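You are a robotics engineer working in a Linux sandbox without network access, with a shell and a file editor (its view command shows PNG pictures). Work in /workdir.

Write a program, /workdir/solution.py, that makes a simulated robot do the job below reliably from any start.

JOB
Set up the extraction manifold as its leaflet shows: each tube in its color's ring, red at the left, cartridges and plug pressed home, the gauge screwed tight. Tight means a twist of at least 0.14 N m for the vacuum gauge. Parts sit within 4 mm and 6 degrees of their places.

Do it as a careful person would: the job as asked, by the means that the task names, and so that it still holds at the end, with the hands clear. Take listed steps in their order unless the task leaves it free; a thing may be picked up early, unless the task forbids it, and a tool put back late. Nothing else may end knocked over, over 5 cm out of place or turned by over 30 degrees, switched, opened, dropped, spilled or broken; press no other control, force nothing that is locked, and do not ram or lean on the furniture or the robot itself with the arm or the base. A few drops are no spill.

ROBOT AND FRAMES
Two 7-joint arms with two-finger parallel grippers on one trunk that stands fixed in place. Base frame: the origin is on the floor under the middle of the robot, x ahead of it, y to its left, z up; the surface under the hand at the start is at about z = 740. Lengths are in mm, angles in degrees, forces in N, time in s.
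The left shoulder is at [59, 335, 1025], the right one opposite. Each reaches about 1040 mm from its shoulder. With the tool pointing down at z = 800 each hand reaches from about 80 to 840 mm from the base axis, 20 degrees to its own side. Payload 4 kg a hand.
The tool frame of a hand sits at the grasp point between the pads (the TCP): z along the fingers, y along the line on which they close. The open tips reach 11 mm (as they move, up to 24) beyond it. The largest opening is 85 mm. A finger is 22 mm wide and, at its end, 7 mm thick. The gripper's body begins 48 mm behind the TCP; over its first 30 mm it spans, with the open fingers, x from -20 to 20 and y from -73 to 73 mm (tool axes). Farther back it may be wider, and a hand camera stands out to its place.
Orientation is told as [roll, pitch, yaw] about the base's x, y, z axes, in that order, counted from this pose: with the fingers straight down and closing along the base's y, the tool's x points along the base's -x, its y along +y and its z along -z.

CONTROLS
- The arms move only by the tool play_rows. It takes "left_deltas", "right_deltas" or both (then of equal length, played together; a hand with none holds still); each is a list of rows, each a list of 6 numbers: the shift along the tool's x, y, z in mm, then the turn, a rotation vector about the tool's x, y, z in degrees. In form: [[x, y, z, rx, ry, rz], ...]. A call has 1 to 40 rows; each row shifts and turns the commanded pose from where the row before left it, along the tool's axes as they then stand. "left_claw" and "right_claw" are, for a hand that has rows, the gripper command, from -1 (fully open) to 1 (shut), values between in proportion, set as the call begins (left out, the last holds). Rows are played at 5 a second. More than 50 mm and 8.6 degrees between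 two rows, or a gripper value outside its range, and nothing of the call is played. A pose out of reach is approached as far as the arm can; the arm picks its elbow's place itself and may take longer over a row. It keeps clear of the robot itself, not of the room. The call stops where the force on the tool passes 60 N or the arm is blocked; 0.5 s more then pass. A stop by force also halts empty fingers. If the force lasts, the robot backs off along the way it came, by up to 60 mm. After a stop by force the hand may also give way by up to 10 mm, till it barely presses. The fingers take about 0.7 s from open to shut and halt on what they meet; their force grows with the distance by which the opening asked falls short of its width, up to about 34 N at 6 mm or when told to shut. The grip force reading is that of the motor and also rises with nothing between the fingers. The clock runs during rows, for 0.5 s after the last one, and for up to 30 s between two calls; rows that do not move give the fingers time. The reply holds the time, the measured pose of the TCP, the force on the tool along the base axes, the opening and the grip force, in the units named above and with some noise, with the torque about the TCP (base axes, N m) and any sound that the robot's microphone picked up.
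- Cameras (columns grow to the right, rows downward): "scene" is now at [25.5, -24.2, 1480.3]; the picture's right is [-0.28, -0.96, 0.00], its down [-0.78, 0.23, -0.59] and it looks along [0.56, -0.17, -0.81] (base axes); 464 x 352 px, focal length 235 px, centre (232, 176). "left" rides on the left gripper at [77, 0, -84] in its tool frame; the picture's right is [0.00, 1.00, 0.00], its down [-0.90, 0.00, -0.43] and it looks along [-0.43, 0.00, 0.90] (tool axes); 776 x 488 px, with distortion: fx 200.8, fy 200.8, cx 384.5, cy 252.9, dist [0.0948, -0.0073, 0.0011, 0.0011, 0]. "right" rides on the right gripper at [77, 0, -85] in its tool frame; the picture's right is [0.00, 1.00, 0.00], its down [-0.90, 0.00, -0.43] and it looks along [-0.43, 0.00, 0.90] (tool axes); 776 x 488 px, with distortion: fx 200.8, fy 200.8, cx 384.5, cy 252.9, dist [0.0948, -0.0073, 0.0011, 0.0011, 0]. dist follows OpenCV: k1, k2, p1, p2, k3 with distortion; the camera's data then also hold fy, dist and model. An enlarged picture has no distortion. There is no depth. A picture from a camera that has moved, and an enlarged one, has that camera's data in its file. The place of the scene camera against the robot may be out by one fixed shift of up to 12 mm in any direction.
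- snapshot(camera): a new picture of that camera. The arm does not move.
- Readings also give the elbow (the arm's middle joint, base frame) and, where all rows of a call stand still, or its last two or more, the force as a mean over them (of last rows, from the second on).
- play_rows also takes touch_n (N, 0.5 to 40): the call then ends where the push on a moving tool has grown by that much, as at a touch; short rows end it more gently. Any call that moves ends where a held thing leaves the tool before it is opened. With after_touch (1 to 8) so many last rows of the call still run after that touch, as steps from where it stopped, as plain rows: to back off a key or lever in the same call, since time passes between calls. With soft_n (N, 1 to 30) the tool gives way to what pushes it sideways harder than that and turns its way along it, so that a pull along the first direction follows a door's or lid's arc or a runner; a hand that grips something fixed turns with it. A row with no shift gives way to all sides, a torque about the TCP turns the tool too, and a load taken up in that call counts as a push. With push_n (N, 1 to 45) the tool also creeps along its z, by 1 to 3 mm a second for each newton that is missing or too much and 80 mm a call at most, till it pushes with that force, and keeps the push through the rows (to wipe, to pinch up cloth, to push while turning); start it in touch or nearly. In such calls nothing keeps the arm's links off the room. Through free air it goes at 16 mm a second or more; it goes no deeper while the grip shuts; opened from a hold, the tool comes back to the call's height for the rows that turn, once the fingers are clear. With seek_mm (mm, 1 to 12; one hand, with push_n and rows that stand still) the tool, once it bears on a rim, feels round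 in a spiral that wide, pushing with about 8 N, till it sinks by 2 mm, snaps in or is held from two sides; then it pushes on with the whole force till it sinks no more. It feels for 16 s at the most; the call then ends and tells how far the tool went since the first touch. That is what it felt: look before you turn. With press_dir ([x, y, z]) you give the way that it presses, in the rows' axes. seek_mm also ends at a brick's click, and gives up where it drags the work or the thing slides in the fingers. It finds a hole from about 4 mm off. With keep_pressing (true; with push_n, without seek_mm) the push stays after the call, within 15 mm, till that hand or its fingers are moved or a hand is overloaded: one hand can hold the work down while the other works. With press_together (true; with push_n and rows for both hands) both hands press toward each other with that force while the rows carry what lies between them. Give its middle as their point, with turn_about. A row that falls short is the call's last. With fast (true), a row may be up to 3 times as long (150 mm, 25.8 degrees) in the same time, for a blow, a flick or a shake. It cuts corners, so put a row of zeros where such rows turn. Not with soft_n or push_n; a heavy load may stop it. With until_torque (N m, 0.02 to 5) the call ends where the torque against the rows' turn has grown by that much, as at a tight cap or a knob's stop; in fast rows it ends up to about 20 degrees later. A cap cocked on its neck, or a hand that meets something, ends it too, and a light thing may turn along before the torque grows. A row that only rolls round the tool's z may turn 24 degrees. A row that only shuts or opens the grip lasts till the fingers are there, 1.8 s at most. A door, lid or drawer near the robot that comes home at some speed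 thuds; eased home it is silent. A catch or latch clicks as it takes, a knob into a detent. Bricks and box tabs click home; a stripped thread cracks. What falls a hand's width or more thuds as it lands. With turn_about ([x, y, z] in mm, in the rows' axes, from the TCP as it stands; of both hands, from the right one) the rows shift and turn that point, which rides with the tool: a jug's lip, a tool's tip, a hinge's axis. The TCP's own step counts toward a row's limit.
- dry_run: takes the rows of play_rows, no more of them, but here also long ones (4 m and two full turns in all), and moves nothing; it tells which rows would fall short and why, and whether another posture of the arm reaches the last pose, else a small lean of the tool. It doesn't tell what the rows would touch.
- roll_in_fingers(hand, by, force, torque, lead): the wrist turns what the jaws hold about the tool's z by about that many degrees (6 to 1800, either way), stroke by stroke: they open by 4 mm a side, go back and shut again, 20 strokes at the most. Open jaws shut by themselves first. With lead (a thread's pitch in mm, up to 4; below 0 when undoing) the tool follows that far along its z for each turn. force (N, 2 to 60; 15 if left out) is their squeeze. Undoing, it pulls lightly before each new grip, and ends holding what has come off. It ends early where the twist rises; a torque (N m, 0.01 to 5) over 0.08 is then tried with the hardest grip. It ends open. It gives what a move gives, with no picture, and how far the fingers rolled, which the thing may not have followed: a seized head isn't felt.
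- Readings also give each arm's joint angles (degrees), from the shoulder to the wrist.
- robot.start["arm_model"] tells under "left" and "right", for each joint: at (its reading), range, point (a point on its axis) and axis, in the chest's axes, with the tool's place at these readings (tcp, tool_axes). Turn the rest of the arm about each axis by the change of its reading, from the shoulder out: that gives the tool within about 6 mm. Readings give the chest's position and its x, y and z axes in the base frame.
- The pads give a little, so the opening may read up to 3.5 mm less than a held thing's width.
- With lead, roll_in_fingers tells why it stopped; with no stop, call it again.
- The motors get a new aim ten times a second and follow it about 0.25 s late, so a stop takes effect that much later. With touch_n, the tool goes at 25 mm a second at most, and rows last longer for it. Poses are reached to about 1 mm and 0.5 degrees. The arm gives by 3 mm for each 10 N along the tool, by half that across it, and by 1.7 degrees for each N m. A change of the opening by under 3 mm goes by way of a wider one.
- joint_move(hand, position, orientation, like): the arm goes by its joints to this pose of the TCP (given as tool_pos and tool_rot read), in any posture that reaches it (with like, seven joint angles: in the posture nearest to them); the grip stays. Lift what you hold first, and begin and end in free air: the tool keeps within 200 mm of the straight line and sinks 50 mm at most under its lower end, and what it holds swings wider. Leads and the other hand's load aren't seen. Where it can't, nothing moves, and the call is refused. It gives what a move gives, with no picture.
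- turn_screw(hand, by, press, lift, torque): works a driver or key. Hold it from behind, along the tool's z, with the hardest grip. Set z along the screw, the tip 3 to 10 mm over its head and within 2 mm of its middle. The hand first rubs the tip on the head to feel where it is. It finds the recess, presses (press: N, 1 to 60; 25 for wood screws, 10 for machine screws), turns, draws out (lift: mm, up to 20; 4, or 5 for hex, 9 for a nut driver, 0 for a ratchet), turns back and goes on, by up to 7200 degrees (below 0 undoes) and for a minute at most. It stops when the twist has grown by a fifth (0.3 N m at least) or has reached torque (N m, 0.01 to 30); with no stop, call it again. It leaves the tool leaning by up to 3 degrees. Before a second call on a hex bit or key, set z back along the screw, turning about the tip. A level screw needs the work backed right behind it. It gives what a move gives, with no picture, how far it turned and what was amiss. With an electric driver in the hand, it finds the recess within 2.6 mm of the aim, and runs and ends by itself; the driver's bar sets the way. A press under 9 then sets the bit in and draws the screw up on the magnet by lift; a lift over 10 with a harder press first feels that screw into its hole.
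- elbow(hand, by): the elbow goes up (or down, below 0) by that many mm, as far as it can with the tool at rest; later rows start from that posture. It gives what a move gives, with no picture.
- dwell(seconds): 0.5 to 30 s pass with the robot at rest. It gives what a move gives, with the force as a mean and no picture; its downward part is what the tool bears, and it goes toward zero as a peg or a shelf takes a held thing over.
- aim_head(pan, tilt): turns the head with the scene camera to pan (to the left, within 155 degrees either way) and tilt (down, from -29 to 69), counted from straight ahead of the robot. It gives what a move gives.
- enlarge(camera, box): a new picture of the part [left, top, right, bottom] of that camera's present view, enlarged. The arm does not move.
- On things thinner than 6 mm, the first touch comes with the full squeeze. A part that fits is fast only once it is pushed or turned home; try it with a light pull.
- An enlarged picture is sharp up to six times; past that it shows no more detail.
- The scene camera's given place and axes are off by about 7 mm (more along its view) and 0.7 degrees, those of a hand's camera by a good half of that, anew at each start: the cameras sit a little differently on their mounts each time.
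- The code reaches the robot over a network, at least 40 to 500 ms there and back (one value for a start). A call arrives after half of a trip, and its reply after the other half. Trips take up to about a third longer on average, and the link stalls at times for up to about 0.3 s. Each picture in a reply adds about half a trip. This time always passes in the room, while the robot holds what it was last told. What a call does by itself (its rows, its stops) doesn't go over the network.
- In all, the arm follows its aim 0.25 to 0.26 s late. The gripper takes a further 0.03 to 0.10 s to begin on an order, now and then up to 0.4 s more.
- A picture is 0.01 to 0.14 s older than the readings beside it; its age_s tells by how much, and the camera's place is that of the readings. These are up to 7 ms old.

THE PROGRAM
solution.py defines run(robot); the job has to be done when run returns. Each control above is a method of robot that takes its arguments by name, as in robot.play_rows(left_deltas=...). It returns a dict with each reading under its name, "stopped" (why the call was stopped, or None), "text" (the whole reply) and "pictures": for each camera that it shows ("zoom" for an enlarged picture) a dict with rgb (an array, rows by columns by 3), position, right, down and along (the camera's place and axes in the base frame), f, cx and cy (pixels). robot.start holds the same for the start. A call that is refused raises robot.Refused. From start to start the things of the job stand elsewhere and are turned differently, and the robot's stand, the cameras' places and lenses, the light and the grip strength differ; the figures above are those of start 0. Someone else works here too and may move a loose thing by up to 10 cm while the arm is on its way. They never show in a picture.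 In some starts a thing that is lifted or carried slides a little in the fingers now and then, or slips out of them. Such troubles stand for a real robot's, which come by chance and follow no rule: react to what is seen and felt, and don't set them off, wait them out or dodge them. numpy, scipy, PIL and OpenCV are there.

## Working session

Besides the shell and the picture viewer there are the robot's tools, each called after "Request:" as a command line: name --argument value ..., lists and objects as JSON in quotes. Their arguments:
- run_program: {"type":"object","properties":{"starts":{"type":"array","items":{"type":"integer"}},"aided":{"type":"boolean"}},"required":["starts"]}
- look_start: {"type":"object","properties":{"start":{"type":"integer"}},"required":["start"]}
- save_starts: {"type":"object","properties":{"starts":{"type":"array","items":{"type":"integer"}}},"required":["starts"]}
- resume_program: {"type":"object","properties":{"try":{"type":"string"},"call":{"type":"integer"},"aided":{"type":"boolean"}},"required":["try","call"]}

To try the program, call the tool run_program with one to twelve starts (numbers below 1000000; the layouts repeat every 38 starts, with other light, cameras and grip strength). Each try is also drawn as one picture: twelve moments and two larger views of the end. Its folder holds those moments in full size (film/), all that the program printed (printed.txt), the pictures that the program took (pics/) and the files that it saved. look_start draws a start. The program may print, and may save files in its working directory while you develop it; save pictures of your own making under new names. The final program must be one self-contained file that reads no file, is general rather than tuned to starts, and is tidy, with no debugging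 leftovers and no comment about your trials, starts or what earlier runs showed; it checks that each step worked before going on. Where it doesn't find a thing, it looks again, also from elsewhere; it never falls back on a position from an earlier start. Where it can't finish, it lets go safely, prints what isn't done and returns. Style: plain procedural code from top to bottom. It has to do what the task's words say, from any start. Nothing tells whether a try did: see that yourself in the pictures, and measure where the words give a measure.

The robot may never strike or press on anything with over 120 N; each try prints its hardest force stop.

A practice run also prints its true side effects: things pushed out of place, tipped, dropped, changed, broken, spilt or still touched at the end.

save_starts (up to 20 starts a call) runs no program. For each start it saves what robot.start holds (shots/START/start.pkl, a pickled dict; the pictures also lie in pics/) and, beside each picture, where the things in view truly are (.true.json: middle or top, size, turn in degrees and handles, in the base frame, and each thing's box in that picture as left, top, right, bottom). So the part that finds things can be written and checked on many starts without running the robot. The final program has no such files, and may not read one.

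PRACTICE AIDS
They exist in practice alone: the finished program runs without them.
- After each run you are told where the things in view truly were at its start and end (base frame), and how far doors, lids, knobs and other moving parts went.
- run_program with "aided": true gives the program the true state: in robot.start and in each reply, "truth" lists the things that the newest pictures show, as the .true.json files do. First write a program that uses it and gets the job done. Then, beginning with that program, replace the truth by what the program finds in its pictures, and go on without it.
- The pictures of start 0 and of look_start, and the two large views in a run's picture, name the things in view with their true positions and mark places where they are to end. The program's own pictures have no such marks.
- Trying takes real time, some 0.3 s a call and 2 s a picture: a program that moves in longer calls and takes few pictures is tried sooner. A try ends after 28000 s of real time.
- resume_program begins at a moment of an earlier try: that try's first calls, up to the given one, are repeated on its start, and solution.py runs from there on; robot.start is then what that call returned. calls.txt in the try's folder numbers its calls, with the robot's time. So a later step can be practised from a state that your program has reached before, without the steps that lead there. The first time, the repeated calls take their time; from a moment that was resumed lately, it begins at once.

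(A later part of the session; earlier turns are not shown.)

Request:
run_program --starts '[228,230,232,234,236,238,240,242,244,246,248,250]' --aided true

```text
start 228: the program ran to its end; ended at 881 s after 397 calls; force stops 0; side effects: none; picture: runs/046_start228/film.png
truly, at the start (base frame, mm): glass manifold tank middle [553.0, -139.0, 788.0], turned -84.0 degrees; tube rack middle [501.0, -419.0, 780.0], turned -116.0 degrees; manifold lid middle [685.0, -145.0, 767.0], turned -85.0 degrees; red collection tube middle [613.0, 111.0, 782.0], turned -95.0 degrees; yellow collection tube middle [525.0, 119.0, 782.0], turned -95.0 degrees; green collection tube middle [656.0, 107.0, 782.0], turned -95.0 degrees; blue collection tube middle [569.0, 115.0, 782.0], turned -95.0 degrees; extraction cartridge middle [379.0, -71.0, 749.0], turned -80.0 degrees; extraction cartridge middle [567.0, 68.0, 782.0], turned -95.0 degrees; extraction cartridge middle [611.0, 65.0, 782.0], turned -95.0 degrees; extraction cartridge middle [701.0, -8.0, 749.0], turned 111.0 degrees; vacuum gauge middle [706.0, 103.0, 770.0], turned -95.0 degrees; vent plug middle [726.0, -30.0, 748.0], turned -168.0 degrees; parts holder middle [614.0, 87.0, 756.0], turned -95.0 degrees
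truly, at the end (base frame, mm): glass manifold tank middle [553.0, -139.0, 788.0], turned -84.0 degrees; tube rack middle [550.0, -112.0, 794.0], turned -84.0 degrees; manifold lid middle [749.0, -128.0, 776.0], turned -88.0 degrees; red collection tube middle [544.0, -54.0, 795.0], turned -89.0 degrees; yellow collection tube middle [549.0, -92.0, 795.0], turned -134.0 degrees; green collection tube middle [552.0, -130.0, 795.0], turned -73.0 degrees; blue collection tube middle [556.0, -168.0, 795.0], turned -89.0 degrees; extraction cartridge middle [379.0, -71.0, 749.0], turned -80.0 degrees; extraction cartridge middle [567.0, 68.0, 782.0], turned -95.0 degrees; extraction cartridge middle [611.0, 65.0, 782.0], turned -95.0 degrees; extraction cartridge middle [680.0, 7.0, 749.0], turned -68.0 degrees; vacuum gauge middle [706.0, 103.0, 770.0], turned -95.0 degrees; vent plug middle [729.0, -14.0, 748.0], turned -66.0 degrees; cover nut middle [575.0, -672.0, 847.0], turned -90.0 degrees; pump head cover middle [575.0, -730.0, 838.0], turned -90.0 degrees; blue t-shirt middle [468.0, 608.0, 784.0], its own corners (two of the hem, then the upper outer ends) [[562.0, 616.0, 744.0], [457.0, 588.0, 742.0], [548.0, 736.0, 752.0], [537.0, 548.0, 741.0]], the middle of its top edge [357.0, 640.0, 744.0], 12% lying open
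Trying again: the green tube has slipped out of the fingers.
Trying again: the lid has slipped out of the fingers.
Trying again: the lid is not where it was.
Trying again: the way to the lid is blocked.
Trying again: the way to the lid is blocked.
Trying again: the way to the lid is blocked.
Trying again: the way to the lid is blocked.
Trying again: the way to the lid is blocked.
Trying again: the way to the lid is blocked.
Trying again: the way to the lid is blocked.
Not done: the lid in its place, the cartridge 1 in its place, the cartridge 2 in its place, the cartridge 3 in its place, the cartridge 4 in its place, the plug in its place, the gauge in its place, the gauge screwed tight.

start 230: the program ran to its end; ended at 1004 s after 380 calls; force stops 0; side effects: none; picture: runs/046_start230/film.png
truly, at the start (base frame, mm): glass manifold tank middle [385.0, -120.0, 788.0], turned 41.0 degrees; tube rack middle [625.0, -387.0, 780.0], turned -52.0 degrees; manifold lid middle [638.0, -195.0, 767.0], turned -163.0 degrees; red collection tube middle [605.0, 98.0, 782.0], turned -90.0 degrees; yellow collection tube middle [517.0, 98.0, 782.0], turned -90.0 degrees; green collection tube middle [649.0, 98.0, 782.0], turned -90.0 degrees; blue collection tube middle [561.0, 98.0, 782.0], turned -90.0 degrees; extraction cartridge middle [438.0, 85.0, 749.0], turned -3.0 degrees; extraction cartridge middle [563.0, 52.0, 782.0], turned -90.0 degrees; extraction cartridge middle [607.0, 52.0, 782.0], turned -90.0 degrees; extraction cartridge middle [651.0, 52.0, 782.0], turned -90.0 degrees; vacuum gauge middle [742.0, 188.0, 758.0], turned -137.0 degrees; vent plug middle [743.0, 39.0, 754.0], turned 78.0 degrees; parts holder middle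 [609.0, 74.0, 756.0], turned -90.0 degrees
truly, at the end (base frame, mm): glass manifold tank middle [385.0, -120.0, 788.0], turned 41.0 degrees; tube rack middle [365.0, -140.0, 794.0], turned 41.0 degrees; manifold lid middle [638.0, -195.0, 767.0], turned -163.0 degrees; red collection tube middle [322.0, -178.0, 795.0], turned 175.0 degrees; yellow collection tube middle [473.0, -9.0, 748.0], turned -139.0 degrees; green collection tube middle [649.0, 98.0, 782.0], turned -90.0 degrees; blue collection tube middle [561.0, 98.0, 782.0], turned -90.0 degrees; extraction cartridge middle [438.0, 85.0, 749.0], turned -3.0 degrees; extraction cartridge middle [563.0, 52.0, 782.0], turned -90.0 degrees; extraction cartridge middle [607.0, 52.0, 782.0], turned -90.0 degrees; extraction cartridge middle [651.0, 52.0, 782.0], turned -90.0 degrees; vacuum gauge middle [742.0, 188.0, 758.0], turned -137.0 degrees; vent plug middle [743.0, 39.0, 754.0], turned 78.0 degrees; cover nut middle [575.0, -672.0, 847.0], turned -90.0 degrees; pump head cover middle [575.0, -730.0, 838.0], turned -90.0 degrees; blue t-shirt middle [468.0, 608.0, 784.0], its own corners (two of the hem, then the upper outer ends) [[562.0, 616.0, 744.0], [457.0, 588.0, 742.0], [548.0, 736.0, 752.0], [537.0, 548.0, 741.0]], the middle of its top edge [357.0, 640.0, 744.0], 12% lying open
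Trying again: the yellow tube has slipped out of the fingers.
Trying again: the yellow tube is not in sight.
Trying again: the yellow tube is not in sight.
Trying again: the yellow tube is not in sight.
Trying again: the yellow tube is not in sight.
Trying again: the yellow tube is not in sight.
Trying again: the fingers did not get hold of the yellow tube.
Trying again: the yellow tube is not in sight.
Trying again: the yellow tube is not in sight.
Not done: the yellow tube in its place, the green tube in its place, the blue tube in its place, the lid in its place, the cartridge 1 in its place, the cartridge 2 in its place, the cartridge 3 in its place, the cartridge 4 in its place, the plug in its place, the gauge in its place, the gauge screwed tight.

start 232: the program ran to its end; ended at 1265 s after 498 calls; force stops 0; side effects: none; picture: runs/046_start232/film.png
truly, at the start (base frame, mm): glass manifold tank middle [539.0, -93.0, 788.0], turned -86.0 degrees; tube rack middle [405.0, -329.0, 780.0], turned -86.0 degrees; manifold lid middle [658.0, -72.0, 767.0], turned -85.0 degrees; red collection tube middle [622.0, 165.0, 782.0], turned -75.0 degrees; yellow collection tube middle [537.0, 142.0, 782.0], turned -75.0 degrees; green collection tube middle [665.0, 177.0, 782.0], turned -75.0 degrees; blue collection tube middle [580.0, 153.0, 782.0], turned -75.0 degrees; extraction cartridge middle [403.0, -6.0, 749.0], turned -138.0 degrees; extraction cartridge middle [594.0, 109.0, 782.0], turned -75.0 degrees; extraction cartridge middle [636.0, 121.0, 782.0], turned -75.0 degrees; extraction cartridge middle [679.0, 133.0, 782.0], turned -75.0 degrees; vacuum gauge middle [713.0, 190.0, 770.0], turned -75.0 degrees; vent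 plug middle [737.0, 118.0, 755.0], turned -174.0 degrees; parts holder middle [632.0, 143.0, 756.0], turned -75.0 degrees; manifold leaflet middle [830.0, -161.0, 873.0], turned -91.0 degrees
truly, at the end (base frame, mm): glass manifold tank middle [539.0, -93.0, 788.0], turned -86.0 degrees; tube rack middle [538.0, -67.0, 794.0], turned -86.0 degrees; manifold lid middle [538.0, -65.0, 844.0], turned -86.0 degrees; red collection tube middle [535.0, -10.0, 795.0], turned -60.0 degrees; yellow collection tube middle [537.0, -48.0, 795.0], turned -26.0 degrees; green collection tube middle [540.0, -86.0, 795.0], turned -131.0 degrees; blue collection tube middle [543.0, -124.0, 795.0], turned -71.0 degrees; extraction cartridge middle [536.0, -47.0, 899.0], turned -172.0 degrees; extraction cartridge middle [542.0, -122.0, 899.0], turned -115.0 degrees; extraction cartridge middle [534.0, -9.0, 899.0], turned -55.0 degrees; extraction cartridge middle [691.0, 162.0, 754.0], turned -74.0 degrees; vacuum gauge middle [713.0, 190.0, 770.0], turned -75.0 degrees; vent plug middle [737.0, 118.0, 755.0], turned -174.0 degrees; cover nut middle [575.0, -622.0, 847.0], turned -90.0 degrees; pump head cover middle [575.0, -680.0, 838.0], turned -90.0 degrees; rotor spider middle [569.0, -680.0, 833.0], turned -90.0 degrees
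Trying again: the yellow tube has slipped out of the fingers.
Trying again: the lid has slipped out of the fingers.
Trying again: the cartridge 3 has slipped out of the fingers.
Trying again: no grip reaches the cartridge.
Trying again: no grip reaches the cartridge.
Trying again: no grip reaches the cartridge.
Trying again: no grip reaches the cartridge.
Trying again: no grip reaches the cartridge.
Trying again: no grip reaches the cartridge.
Trying again: no grip reaches the cartridge.
Trying again: no grip reaches the cartridge.
Trying again: no grip reaches the cartridge.
Not done: the cartridge 3 in its place, the plug in its place, the gauge in its place, the gauge screwed tight.

start 234: the program ran to its end; ended at 1793 s after 691 calls; force stops 0; side effects: none; picture: runs/046_start234/film.png
truly, at the start (base frame, mm): glass manifold tank middle [575.0, -123.0, 788.0], turned -71.0 degrees; tube rack middle [621.0, -371.0, 780.0], turned 49.0 degrees; manifold lid middle [737.0, -123.0, 767.0], turned -85.0 degrees; red collection tube middle [655.0, 148.0, 782.0], turned -90.0 degrees; yellow collection tube middle [567.0, 148.0, 782.0], turned -90.0 degrees; green collection tube middle [699.0, 148.0, 782.0], turned -90.0 degrees; blue collection tube middle [611.0, 148.0, 782.0], turned -90.0 degrees; extraction cartridge middle [426.0, -1.0, 749.0], turned -83.0 degrees; extraction cartridge middle [633.0, 133.0, 753.0], turned 1.0 degrees; extraction cartridge middle [716.0, 25.0, 749.0], turned -99.0 degrees; extraction cartridge middle [701.0, 102.0, 782.0], turned -90.0 degrees; vacuum gauge middle [748.0, 204.0, 758.0], turned -172.0 degrees; vent plug middle [791.0, 45.0, 754.0], turned -26.0 degrees; parts holder middle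 [659.0, 124.0, 756.0], turned -90.0 degrees; cover nut middle [625.0, -622.0, 847.0], turned -90.0 degrees
truly, at the end (base frame, mm): glass manifold tank middle [574.0, -124.0, 788.0], turned -71.0 degrees; tube rack middle [565.0, -98.0, 794.0], turned -71.0 degrees; manifold lid middle [565.0, -98.0, 844.0], turned -71.0 degrees; red collection tube middle [546.0, -43.0, 795.0], turned -160.0 degrees; yellow collection tube middle [559.0, -79.0, 795.0], turned -116.0 degrees; green collection tube middle [572.0, -117.0, 795.0], turned -55.0 degrees; blue collection tube middle [584.0, -152.0, 795.0], turned -168.0 degrees; extraction cartridge middle [584.0, -151.0, 899.0], turned 55.0 degrees; extraction cartridge middle [559.0, -80.0, 900.0], turned 170.0 degrees; extraction cartridge middle [572.0, -116.0, 899.0], turned -163.0 degrees; extraction cartridge middle [547.0, -44.0, 899.0], turned -54.0 degrees; vacuum gauge middle [584.0, -233.0, 800.0], turned -146.0 degrees; vent plug middle [634.0, -217.0, 796.0], turned 167.0 degrees; cover nut middle [625.0, -622.0, 847.0], turned -90.0 degrees; pump head cover middle [625.0, -680.0, 838.0], turned -90.0 degrees; rotor spider middle [619.0, -680.0, 833.0], turned -90.0 degrees
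Trying again: the blue tube has slipped out of the fingers.
Trying again: the lid has slipped out of the fingers.
Trying again: the cartridge 2 has slipped out of the fingers.
Trying again: the plug has slipped out of the fingers.
Trying again: the gauge may not sit in its place.
Trying again: the gauge has slid in the fingers.
Trying again: the gauge is not where it was.
The manifold is set up; the gauge is tight at 0.20 N m.

start 236: the program ran to its end; ended at 1835 s after 767 calls; force stops 0; side effects: none; picture: runs/046_start236/film.png
truly, at the start (base frame, mm): glass manifold tank middle [489.0, -116.0, 788.0], turned -177.0 degrees; tube rack middle [614.0, -319.0, 780.0], turned 95.0 degrees; manifold lid middle [745.0, -107.0, 767.0], turned -90.0 degrees; red collection tube middle [655.0, 148.0, 782.0], turned -90.0 degrees; yellow collection tube middle [567.0, 148.0, 782.0], turned -90.0 degrees; green collection tube middle [699.0, 148.0, 782.0], turned -90.0 degrees; blue collection tube middle [611.0, 148.0, 782.0], turned -90.0 degrees; extraction cartridge middle [431.0, 47.0, 749.0], turned 31.0 degrees; extraction cartridge middle [587.0, 40.0, 749.0], turned 120.0 degrees; extraction cartridge middle [657.0, 102.0, 782.0], turned -90.0 degrees; extraction cartridge middle [682.0, 58.0, 749.0], turned 50.0 degrees; vacuum gauge middle [766.0, 204.0, 758.0], turned 32.0 degrees; vent plug middle [767.0, 79.0, 753.0], turned -36.0 degrees; parts holder middle [659.0, 124.0, 756.0], turned -90.0 degrees
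truly, at the end (base frame, mm): glass manifold tank middle [488.0, -116.0, 788.0], turned -177.0 degrees; tube rack middle [515.0, -116.0, 794.0], turned -178.0 degrees; manifold lid middle [514.0, -115.0, 844.0], turned 2.0 degrees; red collection tube middle [572.0, -115.0, 795.0], turned -104.0 degrees; yellow collection tube middle [534.0, -115.0, 795.0], turned 84.0 degrees; green collection tube middle [496.0, -116.0, 795.0], turned -149.0 degrees; blue collection tube middle [459.0, -118.0, 795.0], turned 2.0 degrees; extraction cartridge middle [533.0, -114.0, 899.0], turned 172.0 degrees; extraction cartridge middle [457.0, -118.0, 899.0], turned -163.0 degrees; extraction cartridge middle [495.0, -116.0, 899.0], turned 136.0 degrees; extraction cartridge middle [571.0, -113.0, 899.0], turned 115.0 degrees; vacuum gauge middle [380.0, -94.0, 800.0], turned -38.0 degrees; vent plug middle [383.0, -146.0, 796.0], turned 83.0 degrees; cover nut middle [625.0, -622.0, 847.0], turned -90.0 degrees; pump head cover middle [625.0, -680.0, 838.0], turned -90.0 degrees; rotor spider middle [619.0, -680.0, 833.0], turned -90.0 degrees
Trying again: the rack has slipped out of the fingers.
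Trying again: the rack has slid in the fingers.
Trying again: the yellow tube has slipped out of the fingers.
Trying again: something is in the way of the yellow tube.
Trying again: the yellow tube has slid in the fingers.
Trying again: the cartridge 2 has slipped out of the fingers.
Trying again: the cartridge 3 has slipped out of the fingers.
Trying again: the plug has slipped out of the fingers.
Trying again: the plug has slipped out of the fingers.
Trying again: the gauge has slid in the fingers.
The manifold is set up; the gauge is tight at 0.45 N m.

start 238: the program ran to its end; ended at 1951 s after 911 calls; force stops 0; side effects: none; picture: runs/046_start238/film.png
truly, at the start (base frame, mm): glass manifold tank middle [478.0, -106.0, 788.0], turned 161.0 degrees; tube rack middle [725.0, -388.0, 780.0], turned -123.0 degrees; manifold lid middle [711.0, -120.0, 767.0], turned 95.0 degrees; red collection tube middle [657.0, 178.0, 782.0], turned -81.0 degrees; yellow collection tube middle [570.0, 165.0, 782.0], turned -81.0 degrees; green collection tube middle [701.0, 185.0, 782.0], turned -81.0 degrees; blue collection tube middle [614.0, 171.0, 782.0], turned -81.0 degrees; extraction cartridge middle [468.0, 101.0, 749.0], turned -134.0 degrees; extraction cartridge middle [623.0, 126.0, 782.0], turned -81.0 degrees; extraction cartridge middle [667.0, 133.0, 782.0], turned -81.0 degrees; extraction cartridge middle [687.0, 45.0, 749.0], turned -66.0 degrees; vacuum gauge middle [763.0, 171.0, 763.0], turned -70.0 degrees; vent plug middle [787.0, -12.0, 754.0], turned -112.0 degrees; parts holder middle [665.0, 155.0, 756.0], turned -81.0 degrees
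truly, at the end (base frame, mm): glass manifold tank middle [478.0, -106.0, 788.0], turned 161.0 degrees; tube rack middle [502.0, -113.0, 794.0], turned 161.0 degrees; manifold lid middle [502.0, -114.0, 844.0], turned -19.0 degrees; red collection tube middle [556.0, -132.0, 795.0], turned -115.0 degrees; yellow collection tube middle [520.0, -119.0, 795.0], turned -129.0 degrees; green collection tube middle [485.0, -107.0, 795.0], turned -85.0 degrees; blue collection tube middle [448.0, -95.0, 795.0], turned -17.0 degrees; extraction cartridge middle [556.0, -133.0, 899.0], turned -38.0 degrees; extraction cartridge middle [485.0, -108.0, 899.0], turned -117.0 degrees; extraction cartridge middle [520.0, -121.0, 899.0], turned -89.0 degrees; extraction cartridge middle [449.0, -95.0, 899.0], turned -148.0 degrees; vacuum gauge middle [385.0, -46.0, 800.0], turned 21.0 degrees; vent plug middle [368.0, -95.0, 796.0], turned 43.0 degrees; cover nut middle [625.0, -622.0, 847.0], turned -90.0 degrees; pump head cover middle [625.0, -680.0, 838.0], turned -90.0 degrees; rotor spider middle [619.0, -680.0, 833.0], turned -90.0 degrees
Trying again: the yellow tube has slipped out of the fingers.
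Trying again: the blue tube does not go in.
Trying again: the blue tube does not go in.
Trying again: the blue tube does not go in.
Trying again: something is in the way of the blue tube.
Trying again: the lid has slipped out of the fingers.
Trying again: the arm was held up on its way.
Trying again: the arm was held up on its way.
Trying again: the cartridge 1 has slipped out of the fingers.
Trying again: the plug has slipped out of the fingers.
The manifold is set up; the gauge is tight at 0.23 N m.

start 240: the program ran to its end; ended at 886 s after 333 calls; force stops 0; side effects: none; picture: runs/046_start240/film.png
truly, at the start (base frame, mm): glass manifold tank middle [502.0, -195.0, 788.0], turned 133.0 degrees; tube rack middle [716.0, -192.0, 780.0], turned -70.0 degrees; manifold lid middle [674.0, 274.0, 767.0], turned 5.0 degrees; red collection tube middle [655.0, 148.0, 782.0], turned -90.0 degrees; yellow collection tube middle [567.0, 148.0, 782.0], turned -90.0 degrees; green collection tube middle [699.0, 148.0, 782.0], turned -90.0 degrees; blue collection tube middle [611.0, 148.0, 782.0], turned -90.0 degrees; extraction cartridge middle [548.0, 62.0, 749.0], turned 100.0 degrees; extraction cartridge middle [613.0, 102.0, 782.0], turned -90.0 degrees; extraction cartridge middle [610.0, -36.0, 749.0], turned 96.0 degrees; extraction cartridge middle [701.0, 102.0, 782.0], turned -90.0 degrees; vacuum gauge middle [823.0, 189.0, 758.0], turned 166.0 degrees; vent plug middle [786.0, 113.0, 754.0], turned 176.0 degrees; parts holder middle [659.0, 124.0, 756.0], turned -90.0 degrees
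truly, at the end (base frame, mm): glass manifold tank middle [502.0, -195.0, 788.0], turned 133.0 degrees; tube rack middle [521.0, -214.0, 794.0], turned 133.0 degrees; manifold lid middle [674.0, 274.0, 767.0], turned 5.0 degrees; red collection tube middle [560.0, -256.0, 795.0], turned -137.0 degrees; yellow collection tube middle [346.0, 527.0, 748.0], turned -62.0 degrees; green collection tube middle [699.0, 148.0, 782.0], turned -90.0 degrees; blue collection tube middle [611.0, 148.0, 782.0], turned -90.0 degrees; extraction cartridge middle [548.0, 62.0, 749.0], turned 100.0 degrees; extraction cartridge middle [613.0, 102.0, 782.0], turned -90.0 degrees; extraction cartridge middle [610.0, -36.0, 749.0], turned 96.0 degrees; extraction cartridge middle [701.0, 102.0, 782.0], turned -90.0 degrees; vacuum gauge middle [823.0, 189.0, 758.0], turned 166.0 degrees; vent plug middle [786.0, 113.0, 754.0], turned 176.0 degrees; cover nut middle [625.0, -622.0, 847.0], turned -90.0 degrees; pump head cover middle [625.0, -680.0, 838.0], turned -90.0 degrees; rotor spider middle [619.0, -680.0, 833.0], turned -90.0 degrees
Trying again: the yellow tube has slipped out of the fingers.
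Trying again: the yellow tube is not where it was.
Trying again: the yellow tube is not in sight.
Trying again: the yellow tube is not in sight.
Trying again: the fingers did not get hold of the yellow tube.
Trying again: the yellow tube is not in sight.
Trying again: no grip reaches the yellow tube.
Trying again: the yellow tube is not in sight.
Trying again: the fingers did not get hold of the yellow tube.
Not done: the yellow tube in its place, the green tube in its place, the blue tube in its place, the lid in its place, the cartridge 1 in its place, the cartridge 2 in its place, the cartridge 3 in its place, the cartridge 4 in its place, the plug in its place, the gauge in its place, the gauge screwed tight.

start 242: the program ran to its end; ended at 1791 s after 662 calls; force stops 0; side effects: none; picture: runs/046_start242/film.png
truly, at the start (base frame, mm): glass manifold tank middle [551.0, -109.0, 788.0], turned -99.0 degrees; tube rack middle [707.0, -341.0, 780.0], turned 157.0 degrees; manifold lid middle [710.0, -112.0, 767.0], turned -101.0 degrees; red collection tube middle [684.0, 144.0, 782.0], turned -95.0 degrees; yellow collection tube middle [596.0, 151.0, 782.0], turned -95.0 degrees; green collection tube middle [728.0, 141.0, 782.0], turned -95.0 degrees; blue collection tube middle [640.0, 148.0, 782.0], turned -95.0 degrees; extraction cartridge middle [442.0, 104.0, 749.0], turned 179.0 degrees; extraction cartridge middle [639.0, 101.0, 782.0], turned -95.0 degrees; extraction cartridge middle [683.0, 98.0, 782.0], turned -94.0 degrees; extraction cartridge middle [726.0, 94.0, 782.0], turned -95.0 degrees; vacuum gauge middle [804.0, 173.0, 758.0], turned 95.0 degrees; parts holder middle [686.0, 120.0, 756.0], turned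 -95.0 degrees; manifold leaflet middle [914.0, -100.0, 873.0], turned -90.0 degrees
truly, at the end (base frame, mm): glass manifold tank middle [551.0, -109.0, 788.0], turned -99.0 degrees; tube rack middle [555.0, -83.0, 794.0], turned -99.0 degrees; manifold lid middle [554.0, -83.0, 844.0], turned -99.0 degrees; red collection tube middle [564.0, -27.0, 795.0], turned -75.0 degrees; yellow collection tube middle [558.0, -65.0, 795.0], turned -149.0 degrees; green collection tube middle [552.0, -102.0, 795.0], turned 152.0 degrees; blue collection tube middle [546.0, -139.0, 795.0], turned -86.0 degrees; extraction cartridge middle [557.0, -64.0, 899.0], turned -27.0 degrees; extraction cartridge middle [545.0, -139.0, 899.0], turned -113.0 degrees; extraction cartridge middle [551.0, -102.0, 899.0], turned -73.0 degrees; extraction cartridge middle [563.0, -27.0, 899.0], turned -65.0 degrees; vacuum gauge middle [423.0, 27.0, 760.0], turned 179.0 degrees; vent plug middle [560.0, -219.0, 796.0], turned 177.0 degrees; cover nut middle [625.0, -622.0, 847.0], turned -90.0 degrees; pump head cover middle [625.0, -680.0, 838.0], turned -90.0 degrees; rotor spider middle [619.0, -680.0, 833.0], turned -90.0 degrees
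Trying again: the green tube has slipped out of the fingers.
Trying again: the green tube has slipped out of the fingers.
Trying again: the lid has slipped out of the fingers.
Trying again: the cartridge 4 has slipped out of the fingers.
Trying again: the fingers did not get hold of the plug.
Trying again: the gauge has slipped out of the fingers.
Trying again: no grip reaches the gauge.
Trying again: no grip reaches the gauge.
Trying again: no grip reaches the gauge.
Trying again: no grip reaches the gauge.
Trying again: no grip reaches the gauge.
Trying again: no grip reaches the gauge.
Trying again: no grip reaches the gauge.
Not done: the gauge in its place, the gauge screwed tight.

start 244: the program ran to its end; ended at 1404 s after 628 calls; force stops 0; side effects: none; picture: runs/046_start244/film.png
truly, at the start (base frame, mm): glass manifold tank middle [349.0, 5.0, 788.0], turned 60.0 degrees; tube rack middle [475.0, -241.0, 780.0], turned 57.0 degrees; manifold lid middle [671.0, -225.0, 767.0], turned -115.0 degrees; red collection tube middle [605.0, 48.0, 782.0], turned -90.0 degrees; yellow collection tube middle [517.0, 48.0, 782.0], turned -90.0 degrees; green collection tube middle [649.0, 48.0, 782.0], turned -90.0 degrees; blue collection tube middle [561.0, 48.0, 782.0], turned -90.0 degrees; extraction cartridge middle [510.0, -87.0, 749.0], turned -91.0 degrees; extraction cartridge middle [554.0, -76.0, 749.0], turned 71.0 degrees; extraction cartridge middle [607.0, -66.0, 749.0], turned 74.0 degrees; extraction cartridge middle [652.0, -48.0, 749.0], turned 88.0 degrees; vacuum gauge middle [736.0, 91.0, 758.0], turned 147.0 degrees; vent plug middle [745.0, 5.0, 754.0], turned -69.0 degrees; parts holder middle [609.0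, 24.0, 756.0], turned -90.0 degrees; manifold leaflet middle [864.0, -200.0, 873.0], turned -90.0 degrees
truly, at the end (base frame, mm): glass manifold tank middle [349.0, 5.0, 788.0], turned 60.0 degrees; tube rack middle [334.0, -20.0, 794.0], turned 60.0 degrees; manifold lid middle [335.0, -17.0, 844.0], turned -120.0 degrees; red collection tube middle [305.0, -70.0, 795.0], turned 149.0 degrees; yellow collection tube middle [324.0, -36.0, 795.0], turned -53.0 degrees; green collection tube middle [343.0, -3.0, 795.0], turned -13.0 degrees; blue collection tube middle [362.0, 30.0, 795.0], turned -14.0 degrees; extraction cartridge middle [307.0, -66.0, 899.0], turned -120.0 degrees; extraction cartridge middle [326.0, -33.0, 899.0], turned -33.0 degrees; extraction cartridge middle [364.0, 33.0, 899.0], turned 107.0 degrees; extraction cartridge middle [345.0, 0.0, 899.0], turned 60.0 degrees; vacuum gauge middle [426.0, 85.0, 800.0], turned 66.0 degrees; vent plug middle [381.0, 111.0, 796.0], turned 130.0 degrees; cover nut middle [575.0, -722.0, 847.0], turned -90.0 degrees; blue t-shirt middle [468.0, 557.0, 784.0], its own corners (two of the hem, then the upper outer ends) [[562.0, 566.0, 744.0], [458.0, 538.0, 742.0], [549.0, 686.0, 752.0], [537.0, 497.0, 741.0]], the middle of its top edge [357.0, 590.0, 744.0], 12% lying open; pump head cover middle [575.0, -780.0, 838.0], turned -90.0 degrees
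Trying again: the yellow tube has slipped out of the fingers.
Trying again: the lid has slipped out of the fingers.
Trying again: the cartridge 2 has slipped out of the fingers.
Trying again: the gauge has slipped out of the fingers.
Trying again: the gauge has slipped out of the fingers.
Trying again: the gauge is not where it was.
The manifold is set up; the gauge is tight at 0.20 N m.

start 246: the program ran to its end; ended at 1269 s after 571 calls; force stops 0; side effects: none; picture: runs/046_start246/film.png
truly, at the start (base frame, mm): glass manifold tank middle [480.0, -166.0, 788.0], turned 90.0 degrees; tube rack middle [659.0, -388.0, 780.0], turned 70.0 degrees; manifold lid middle [637.0, -119.0, 767.0], turned -99.0 degrees; red collection tube middle [595.0, 163.0, 782.0], turned -95.0 degrees; yellow collection tube middle [508.0, 171.0, 782.0], turned -95.0 degrees; green collection tube middle [639.0, 159.0, 782.0], turned -95.0 degrees; blue collection tube middle [552.0, 167.0, 782.0], turned -95.0 degrees; extraction cartridge middle [433.0, 39.0, 749.0], turned -142.0 degrees; extraction cartridge middle [549.0, 120.0, 782.0], turned -95.0 degrees; extraction cartridge middle [643.0, 37.0, 749.0], turned 161.0 degrees; extraction cartridge middle [743.0, -31.0, 749.0], turned 43.0 degrees; vacuum gauge middle [689.0, 154.0, 770.0], turned -95.0 degrees; vent plug middle [761.0, 53.0, 754.0], turned 174.0 degrees; parts holder middle [597.0, 138.0, 756.0], turned -95.0 degrees
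truly, at the end (base frame, mm): glass manifold tank middle [481.0, -166.0, 788.0], turned 90.0 degrees; tube rack middle [481.0, -193.0, 794.0], turned 89.0 degrees; manifold lid middle [480.0, -194.0, 844.0], turned -90.0 degrees; red collection tube middle [481.0, -249.0, 795.0], turned 120.0 degrees; yellow collection tube middle [481.0, -211.0, 795.0], turned -142.0 degrees; green collection tube middle [481.0, -174.0, 795.0], turned -141.0 degrees; blue collection tube middle [482.0, -137.0, 795.0], turned -96.0 degrees; extraction cartridge middle [480.0, -213.0, 899.0], turned -178.0 degrees; extraction cartridge middle [480.0, -137.0, 899.0], turned 75.0 degrees; extraction cartridge middle [480.0, -175.0, 899.0], turned 104.0 degrees; extraction cartridge middle [480.0, -251.0, 899.0], turned 164.0 degrees; vacuum gauge middle [506.0, -59.0, 800.0], turned -163.0 degrees; vent plug middle [454.0, -59.0, 796.0], turned 114.0 degrees; cover nut middle [625.0, -622.0, 847.0], turned -90.0 degrees; pump head cover middle [625.0, -680.0, 838.0], turned -90.0 degrees; rotor spider middle [619.0, -680.0, 833.0], turned -90.0 degrees
Trying again: the red tube has slipped out of the fingers.
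Trying again: the lid has slipped out of the fingers.
Trying again: the cartridge 1 has slipped out of the fingers.
Trying again: the gauge has slipped out of the fingers.
The manifold is set up; the gauge is tight at 0.23 N m.

start 248: the program ran to its end; ended at 1416 s after 574 calls; force stops 0; side effects: none; picture: runs/046_start248/film.png
truly, at the start (base frame, mm): glass manifold tank middle [475.0, -212.0, 788.0], turned 91.0 degrees; tube rack middle [513.0, -459.0, 780.0], turned -180.0 degrees; manifold lid middle [629.0, -227.0, 767.0], turned -114.0 degrees; red collection tube middle [578.0, 62.0, 782.0], turned -88.0 degrees; yellow collection tube middle [490.0, 58.0, 782.0], turned -88.0 degrees; green collection tube middle [622.0, 64.0, 782.0], turned -88.0 degrees; blue collection tube middle [534.0, 60.0, 782.0], turned -88.0 degrees; extraction cartridge middle [494.0, 12.0, 782.0], turned -88.0 degrees; extraction cartridge middle [538.0, 14.0, 782.0], turned -88.0 degrees; extraction cartridge middle [582.0, 16.0, 782.0], turned -88.0 degrees; extraction cartridge middle [655.0, -45.0, 749.0], turned -102.0 degrees; vacuum gauge middle [774.0, 78.0, 758.0], turned -100.0 degrees; vent plug middle [737.0, -86.0, 754.0], turned 74.0 degrees; parts holder middle [583.0, 38.0, 756.0], turned -88.0 degrees
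truly, at the end (base frame, mm): glass manifold tank middle [475.0, -211.0, 788.0], turned 91.0 degrees; tube rack middle [476.0, -240.0, 794.0], turned 91.0 degrees; manifold lid middle [475.0, -239.0, 844.0], turned -89.0 degrees; red collection tube middle [477.0, -297.0, 795.0], turned -147.0 degrees; yellow collection tube middle [476.0, -258.0, 795.0], turned -6.0 degrees; green collection tube middle [475.0, -221.0, 795.0], turned -58.0 degrees; blue collection tube middle [475.0, -182.0, 795.0], turned -103.0 degrees; extraction cartridge middle [476.0, -258.0, 899.0], turned -113.0 degrees; extraction cartridge middle [475.0, -220.0, 899.0], turned -162.0 degrees; extraction cartridge middle [475.0, -182.0, 899.0], turned -77.0 degrees; extraction cartridge middle [476.0, -296.0, 899.0], turned -163.0 degrees; vacuum gauge middle [499.0, -104.0, 800.0], turned 103.0 degrees; vent plug middle [447.0, -105.0, 796.0], turned -26.0 degrees; cover nut middle [575.0, -722.0, 847.0], turned -90.0 degrees; blue t-shirt middle [468.0, 558.0, 784.0], its own corners (two of the hem, then the upper outer ends) [[562.0, 566.0, 744.0], [457.0, 538.0, 742.0], [548.0, 686.0, 752.0], [537.0, 498.0, 741.0]], the middle of its top edge [357.0, 590.0, 744.0], 12% lying open; pump head cover middle [575.0, -780.0, 838.0], turned -90.0 degrees
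Trying again: the yellow tube has slipped out of the fingers.
Trying again: the lid has slipped out of the fingers.
Trying again: the cartridge 4 has slipped out of the fingers.
Trying again: the plug has slipped out of the fingers.
The manifold is set up; the gauge is tight at 0.20 N m.

start 250: the program ran to its end; ended at 1645 s after 670 calls; force stops 0; side effects: none; picture: runs/046_start250/film.png
truly, at the start (base frame, mm): glass manifold tank middle [471.0, -206.0, 788.0], turned 10.0 degrees; tube rack middle [614.0, -528.0, 780.0], turned -43.0 degrees; manifold lid middle [712.0, -293.0, 767.0], turned 107.0 degrees; red collection tube middle [625.0, 23.0, 782.0], turned -84.0 degrees; yellow collection tube middle [538.0, 14.0, 782.0], turned -84.0 degrees; green collection tube middle [669.0, 27.0, 782.0], turned -84.0 degrees; blue collection tube middle [582.0, 18.0, 782.0], turned -84.0 degrees; extraction cartridge middle [488.0, -103.0, 749.0], turned -95.0 degrees; extraction cartridge middle [588.0, -28.0, 782.0], turned -84.0 degrees; extraction cartridge middle [678.0, -124.0, 749.0], turned 21.0 degrees; extraction cartridge middle [691.0, -32.0, 753.0], turned -35.0 degrees; vacuum gauge middle [719.0, 33.0, 770.0], turned -84.0 degrees; vent plug middle [741.0, -164.0, 754.0], turned 174.0 degrees; parts holder middle [632.0, -1.0, 756.0], turned -84.0 degrees
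truly, at the end (base frame, mm): glass manifold tank middle [471.0, -206.0, 788.0], turned 10.0 degrees; tube rack middle [443.0, -211.0, 794.0], turned 10.0 degrees; manifold lid middle [444.0, -211.0, 844.0], turned -170.0 degrees; red collection tube middle [387.0, -221.0, 795.0], turned 46.0 degrees; yellow collection tube middle [425.0, -215.0, 795.0], turned -120.0 degrees; green collection tube middle [461.0, -207.0, 795.0], turned -120.0 degrees; blue collection tube middle [500.0, -202.0, 795.0], turned -163.0 degrees; extraction cartridge middle [463.0, -208.0, 899.0], turned 159.0 degrees; extraction cartridge middle [500.0, -202.0, 899.0], turned -86.0 degrees; extraction cartridge middle [388.0, -221.0, 899.0], turned -159.0 degrees; extraction cartridge middle [425.0, -214.0, 899.0], turned -141.0 degrees; vacuum gauge middle [581.0, -214.0, 800.0], turned -99.0 degrees; vent plug middle [573.0, -162.0, 796.0], turned -131.0 degrees; blue t-shirt middle [518.0, 508.0, 784.0], its own corners (two of the hem, then the upper outer ends) [[612.0, 516.0, 744.0], [507.0, 488.0, 742.0], [598.0, 636.0, 752.0], [587.0, 448.0, 741.0]], the middle of its top edge [407.0, 540.0, 744.0], 12% lying open; cover nut middle [625.0, -772.0, 847.0], turned -90.0 degrees; pump head cover middle [625.0, -830.0, 838.0], turned -90.0 degrees
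Trying again: the rack has slipped out of the fingers.
Trying again: the red tube has slipped out of the fingers.
Trying again: the cartridge 3 has slipped out of the fingers.
Trying again: the gauge has slipped out of the fingers.
Trying again: the gauge is not where it was.
Trying again: the gauge may not sit in its place.
The manifold is set up; the gauge is tight at 0.21 N m.
```

```bash
cd /workdir && ls && ls runs | tail -20 && ls data/keep | tail -30 && wc -l src/*.py && df -h . | tail -1
```

```text
data
dev
final_038.py
final_040.py
final_041.py
pics
runs
shots
solution.py
src
src_018
src_020
src_022
src_023
src_027
src_028
src_032
src_036
src_040
src_041
src_old
start0
truth.txt
041_start223
041_start224
041_start225
041_start226
042_start218
043_start218
044_start220
045_start222
046_start228
046_start230
046_start232
046_start234
046_start236
046_start238
046_start240
046_start242
046_start244
046_start246
046_start248
046_start250
028_start66
029_start77
029_start81
029_start85
035_start116
035_start124
035_start130
035_start134
035_start135
035_start139
038_start191
040_start207
041_start218
041_start220
041_start222
044_start220
045_start222
   107 src/10_head.py
   293 src/20_models.py
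   499 src/30_vision.py
    80 src/40_arm.py
   342 src/50_plan.py
   197 src/60_move.py
   458 src/70_job.py
  1976 total
/dev/vda        252G   12G   70G  14% /
```

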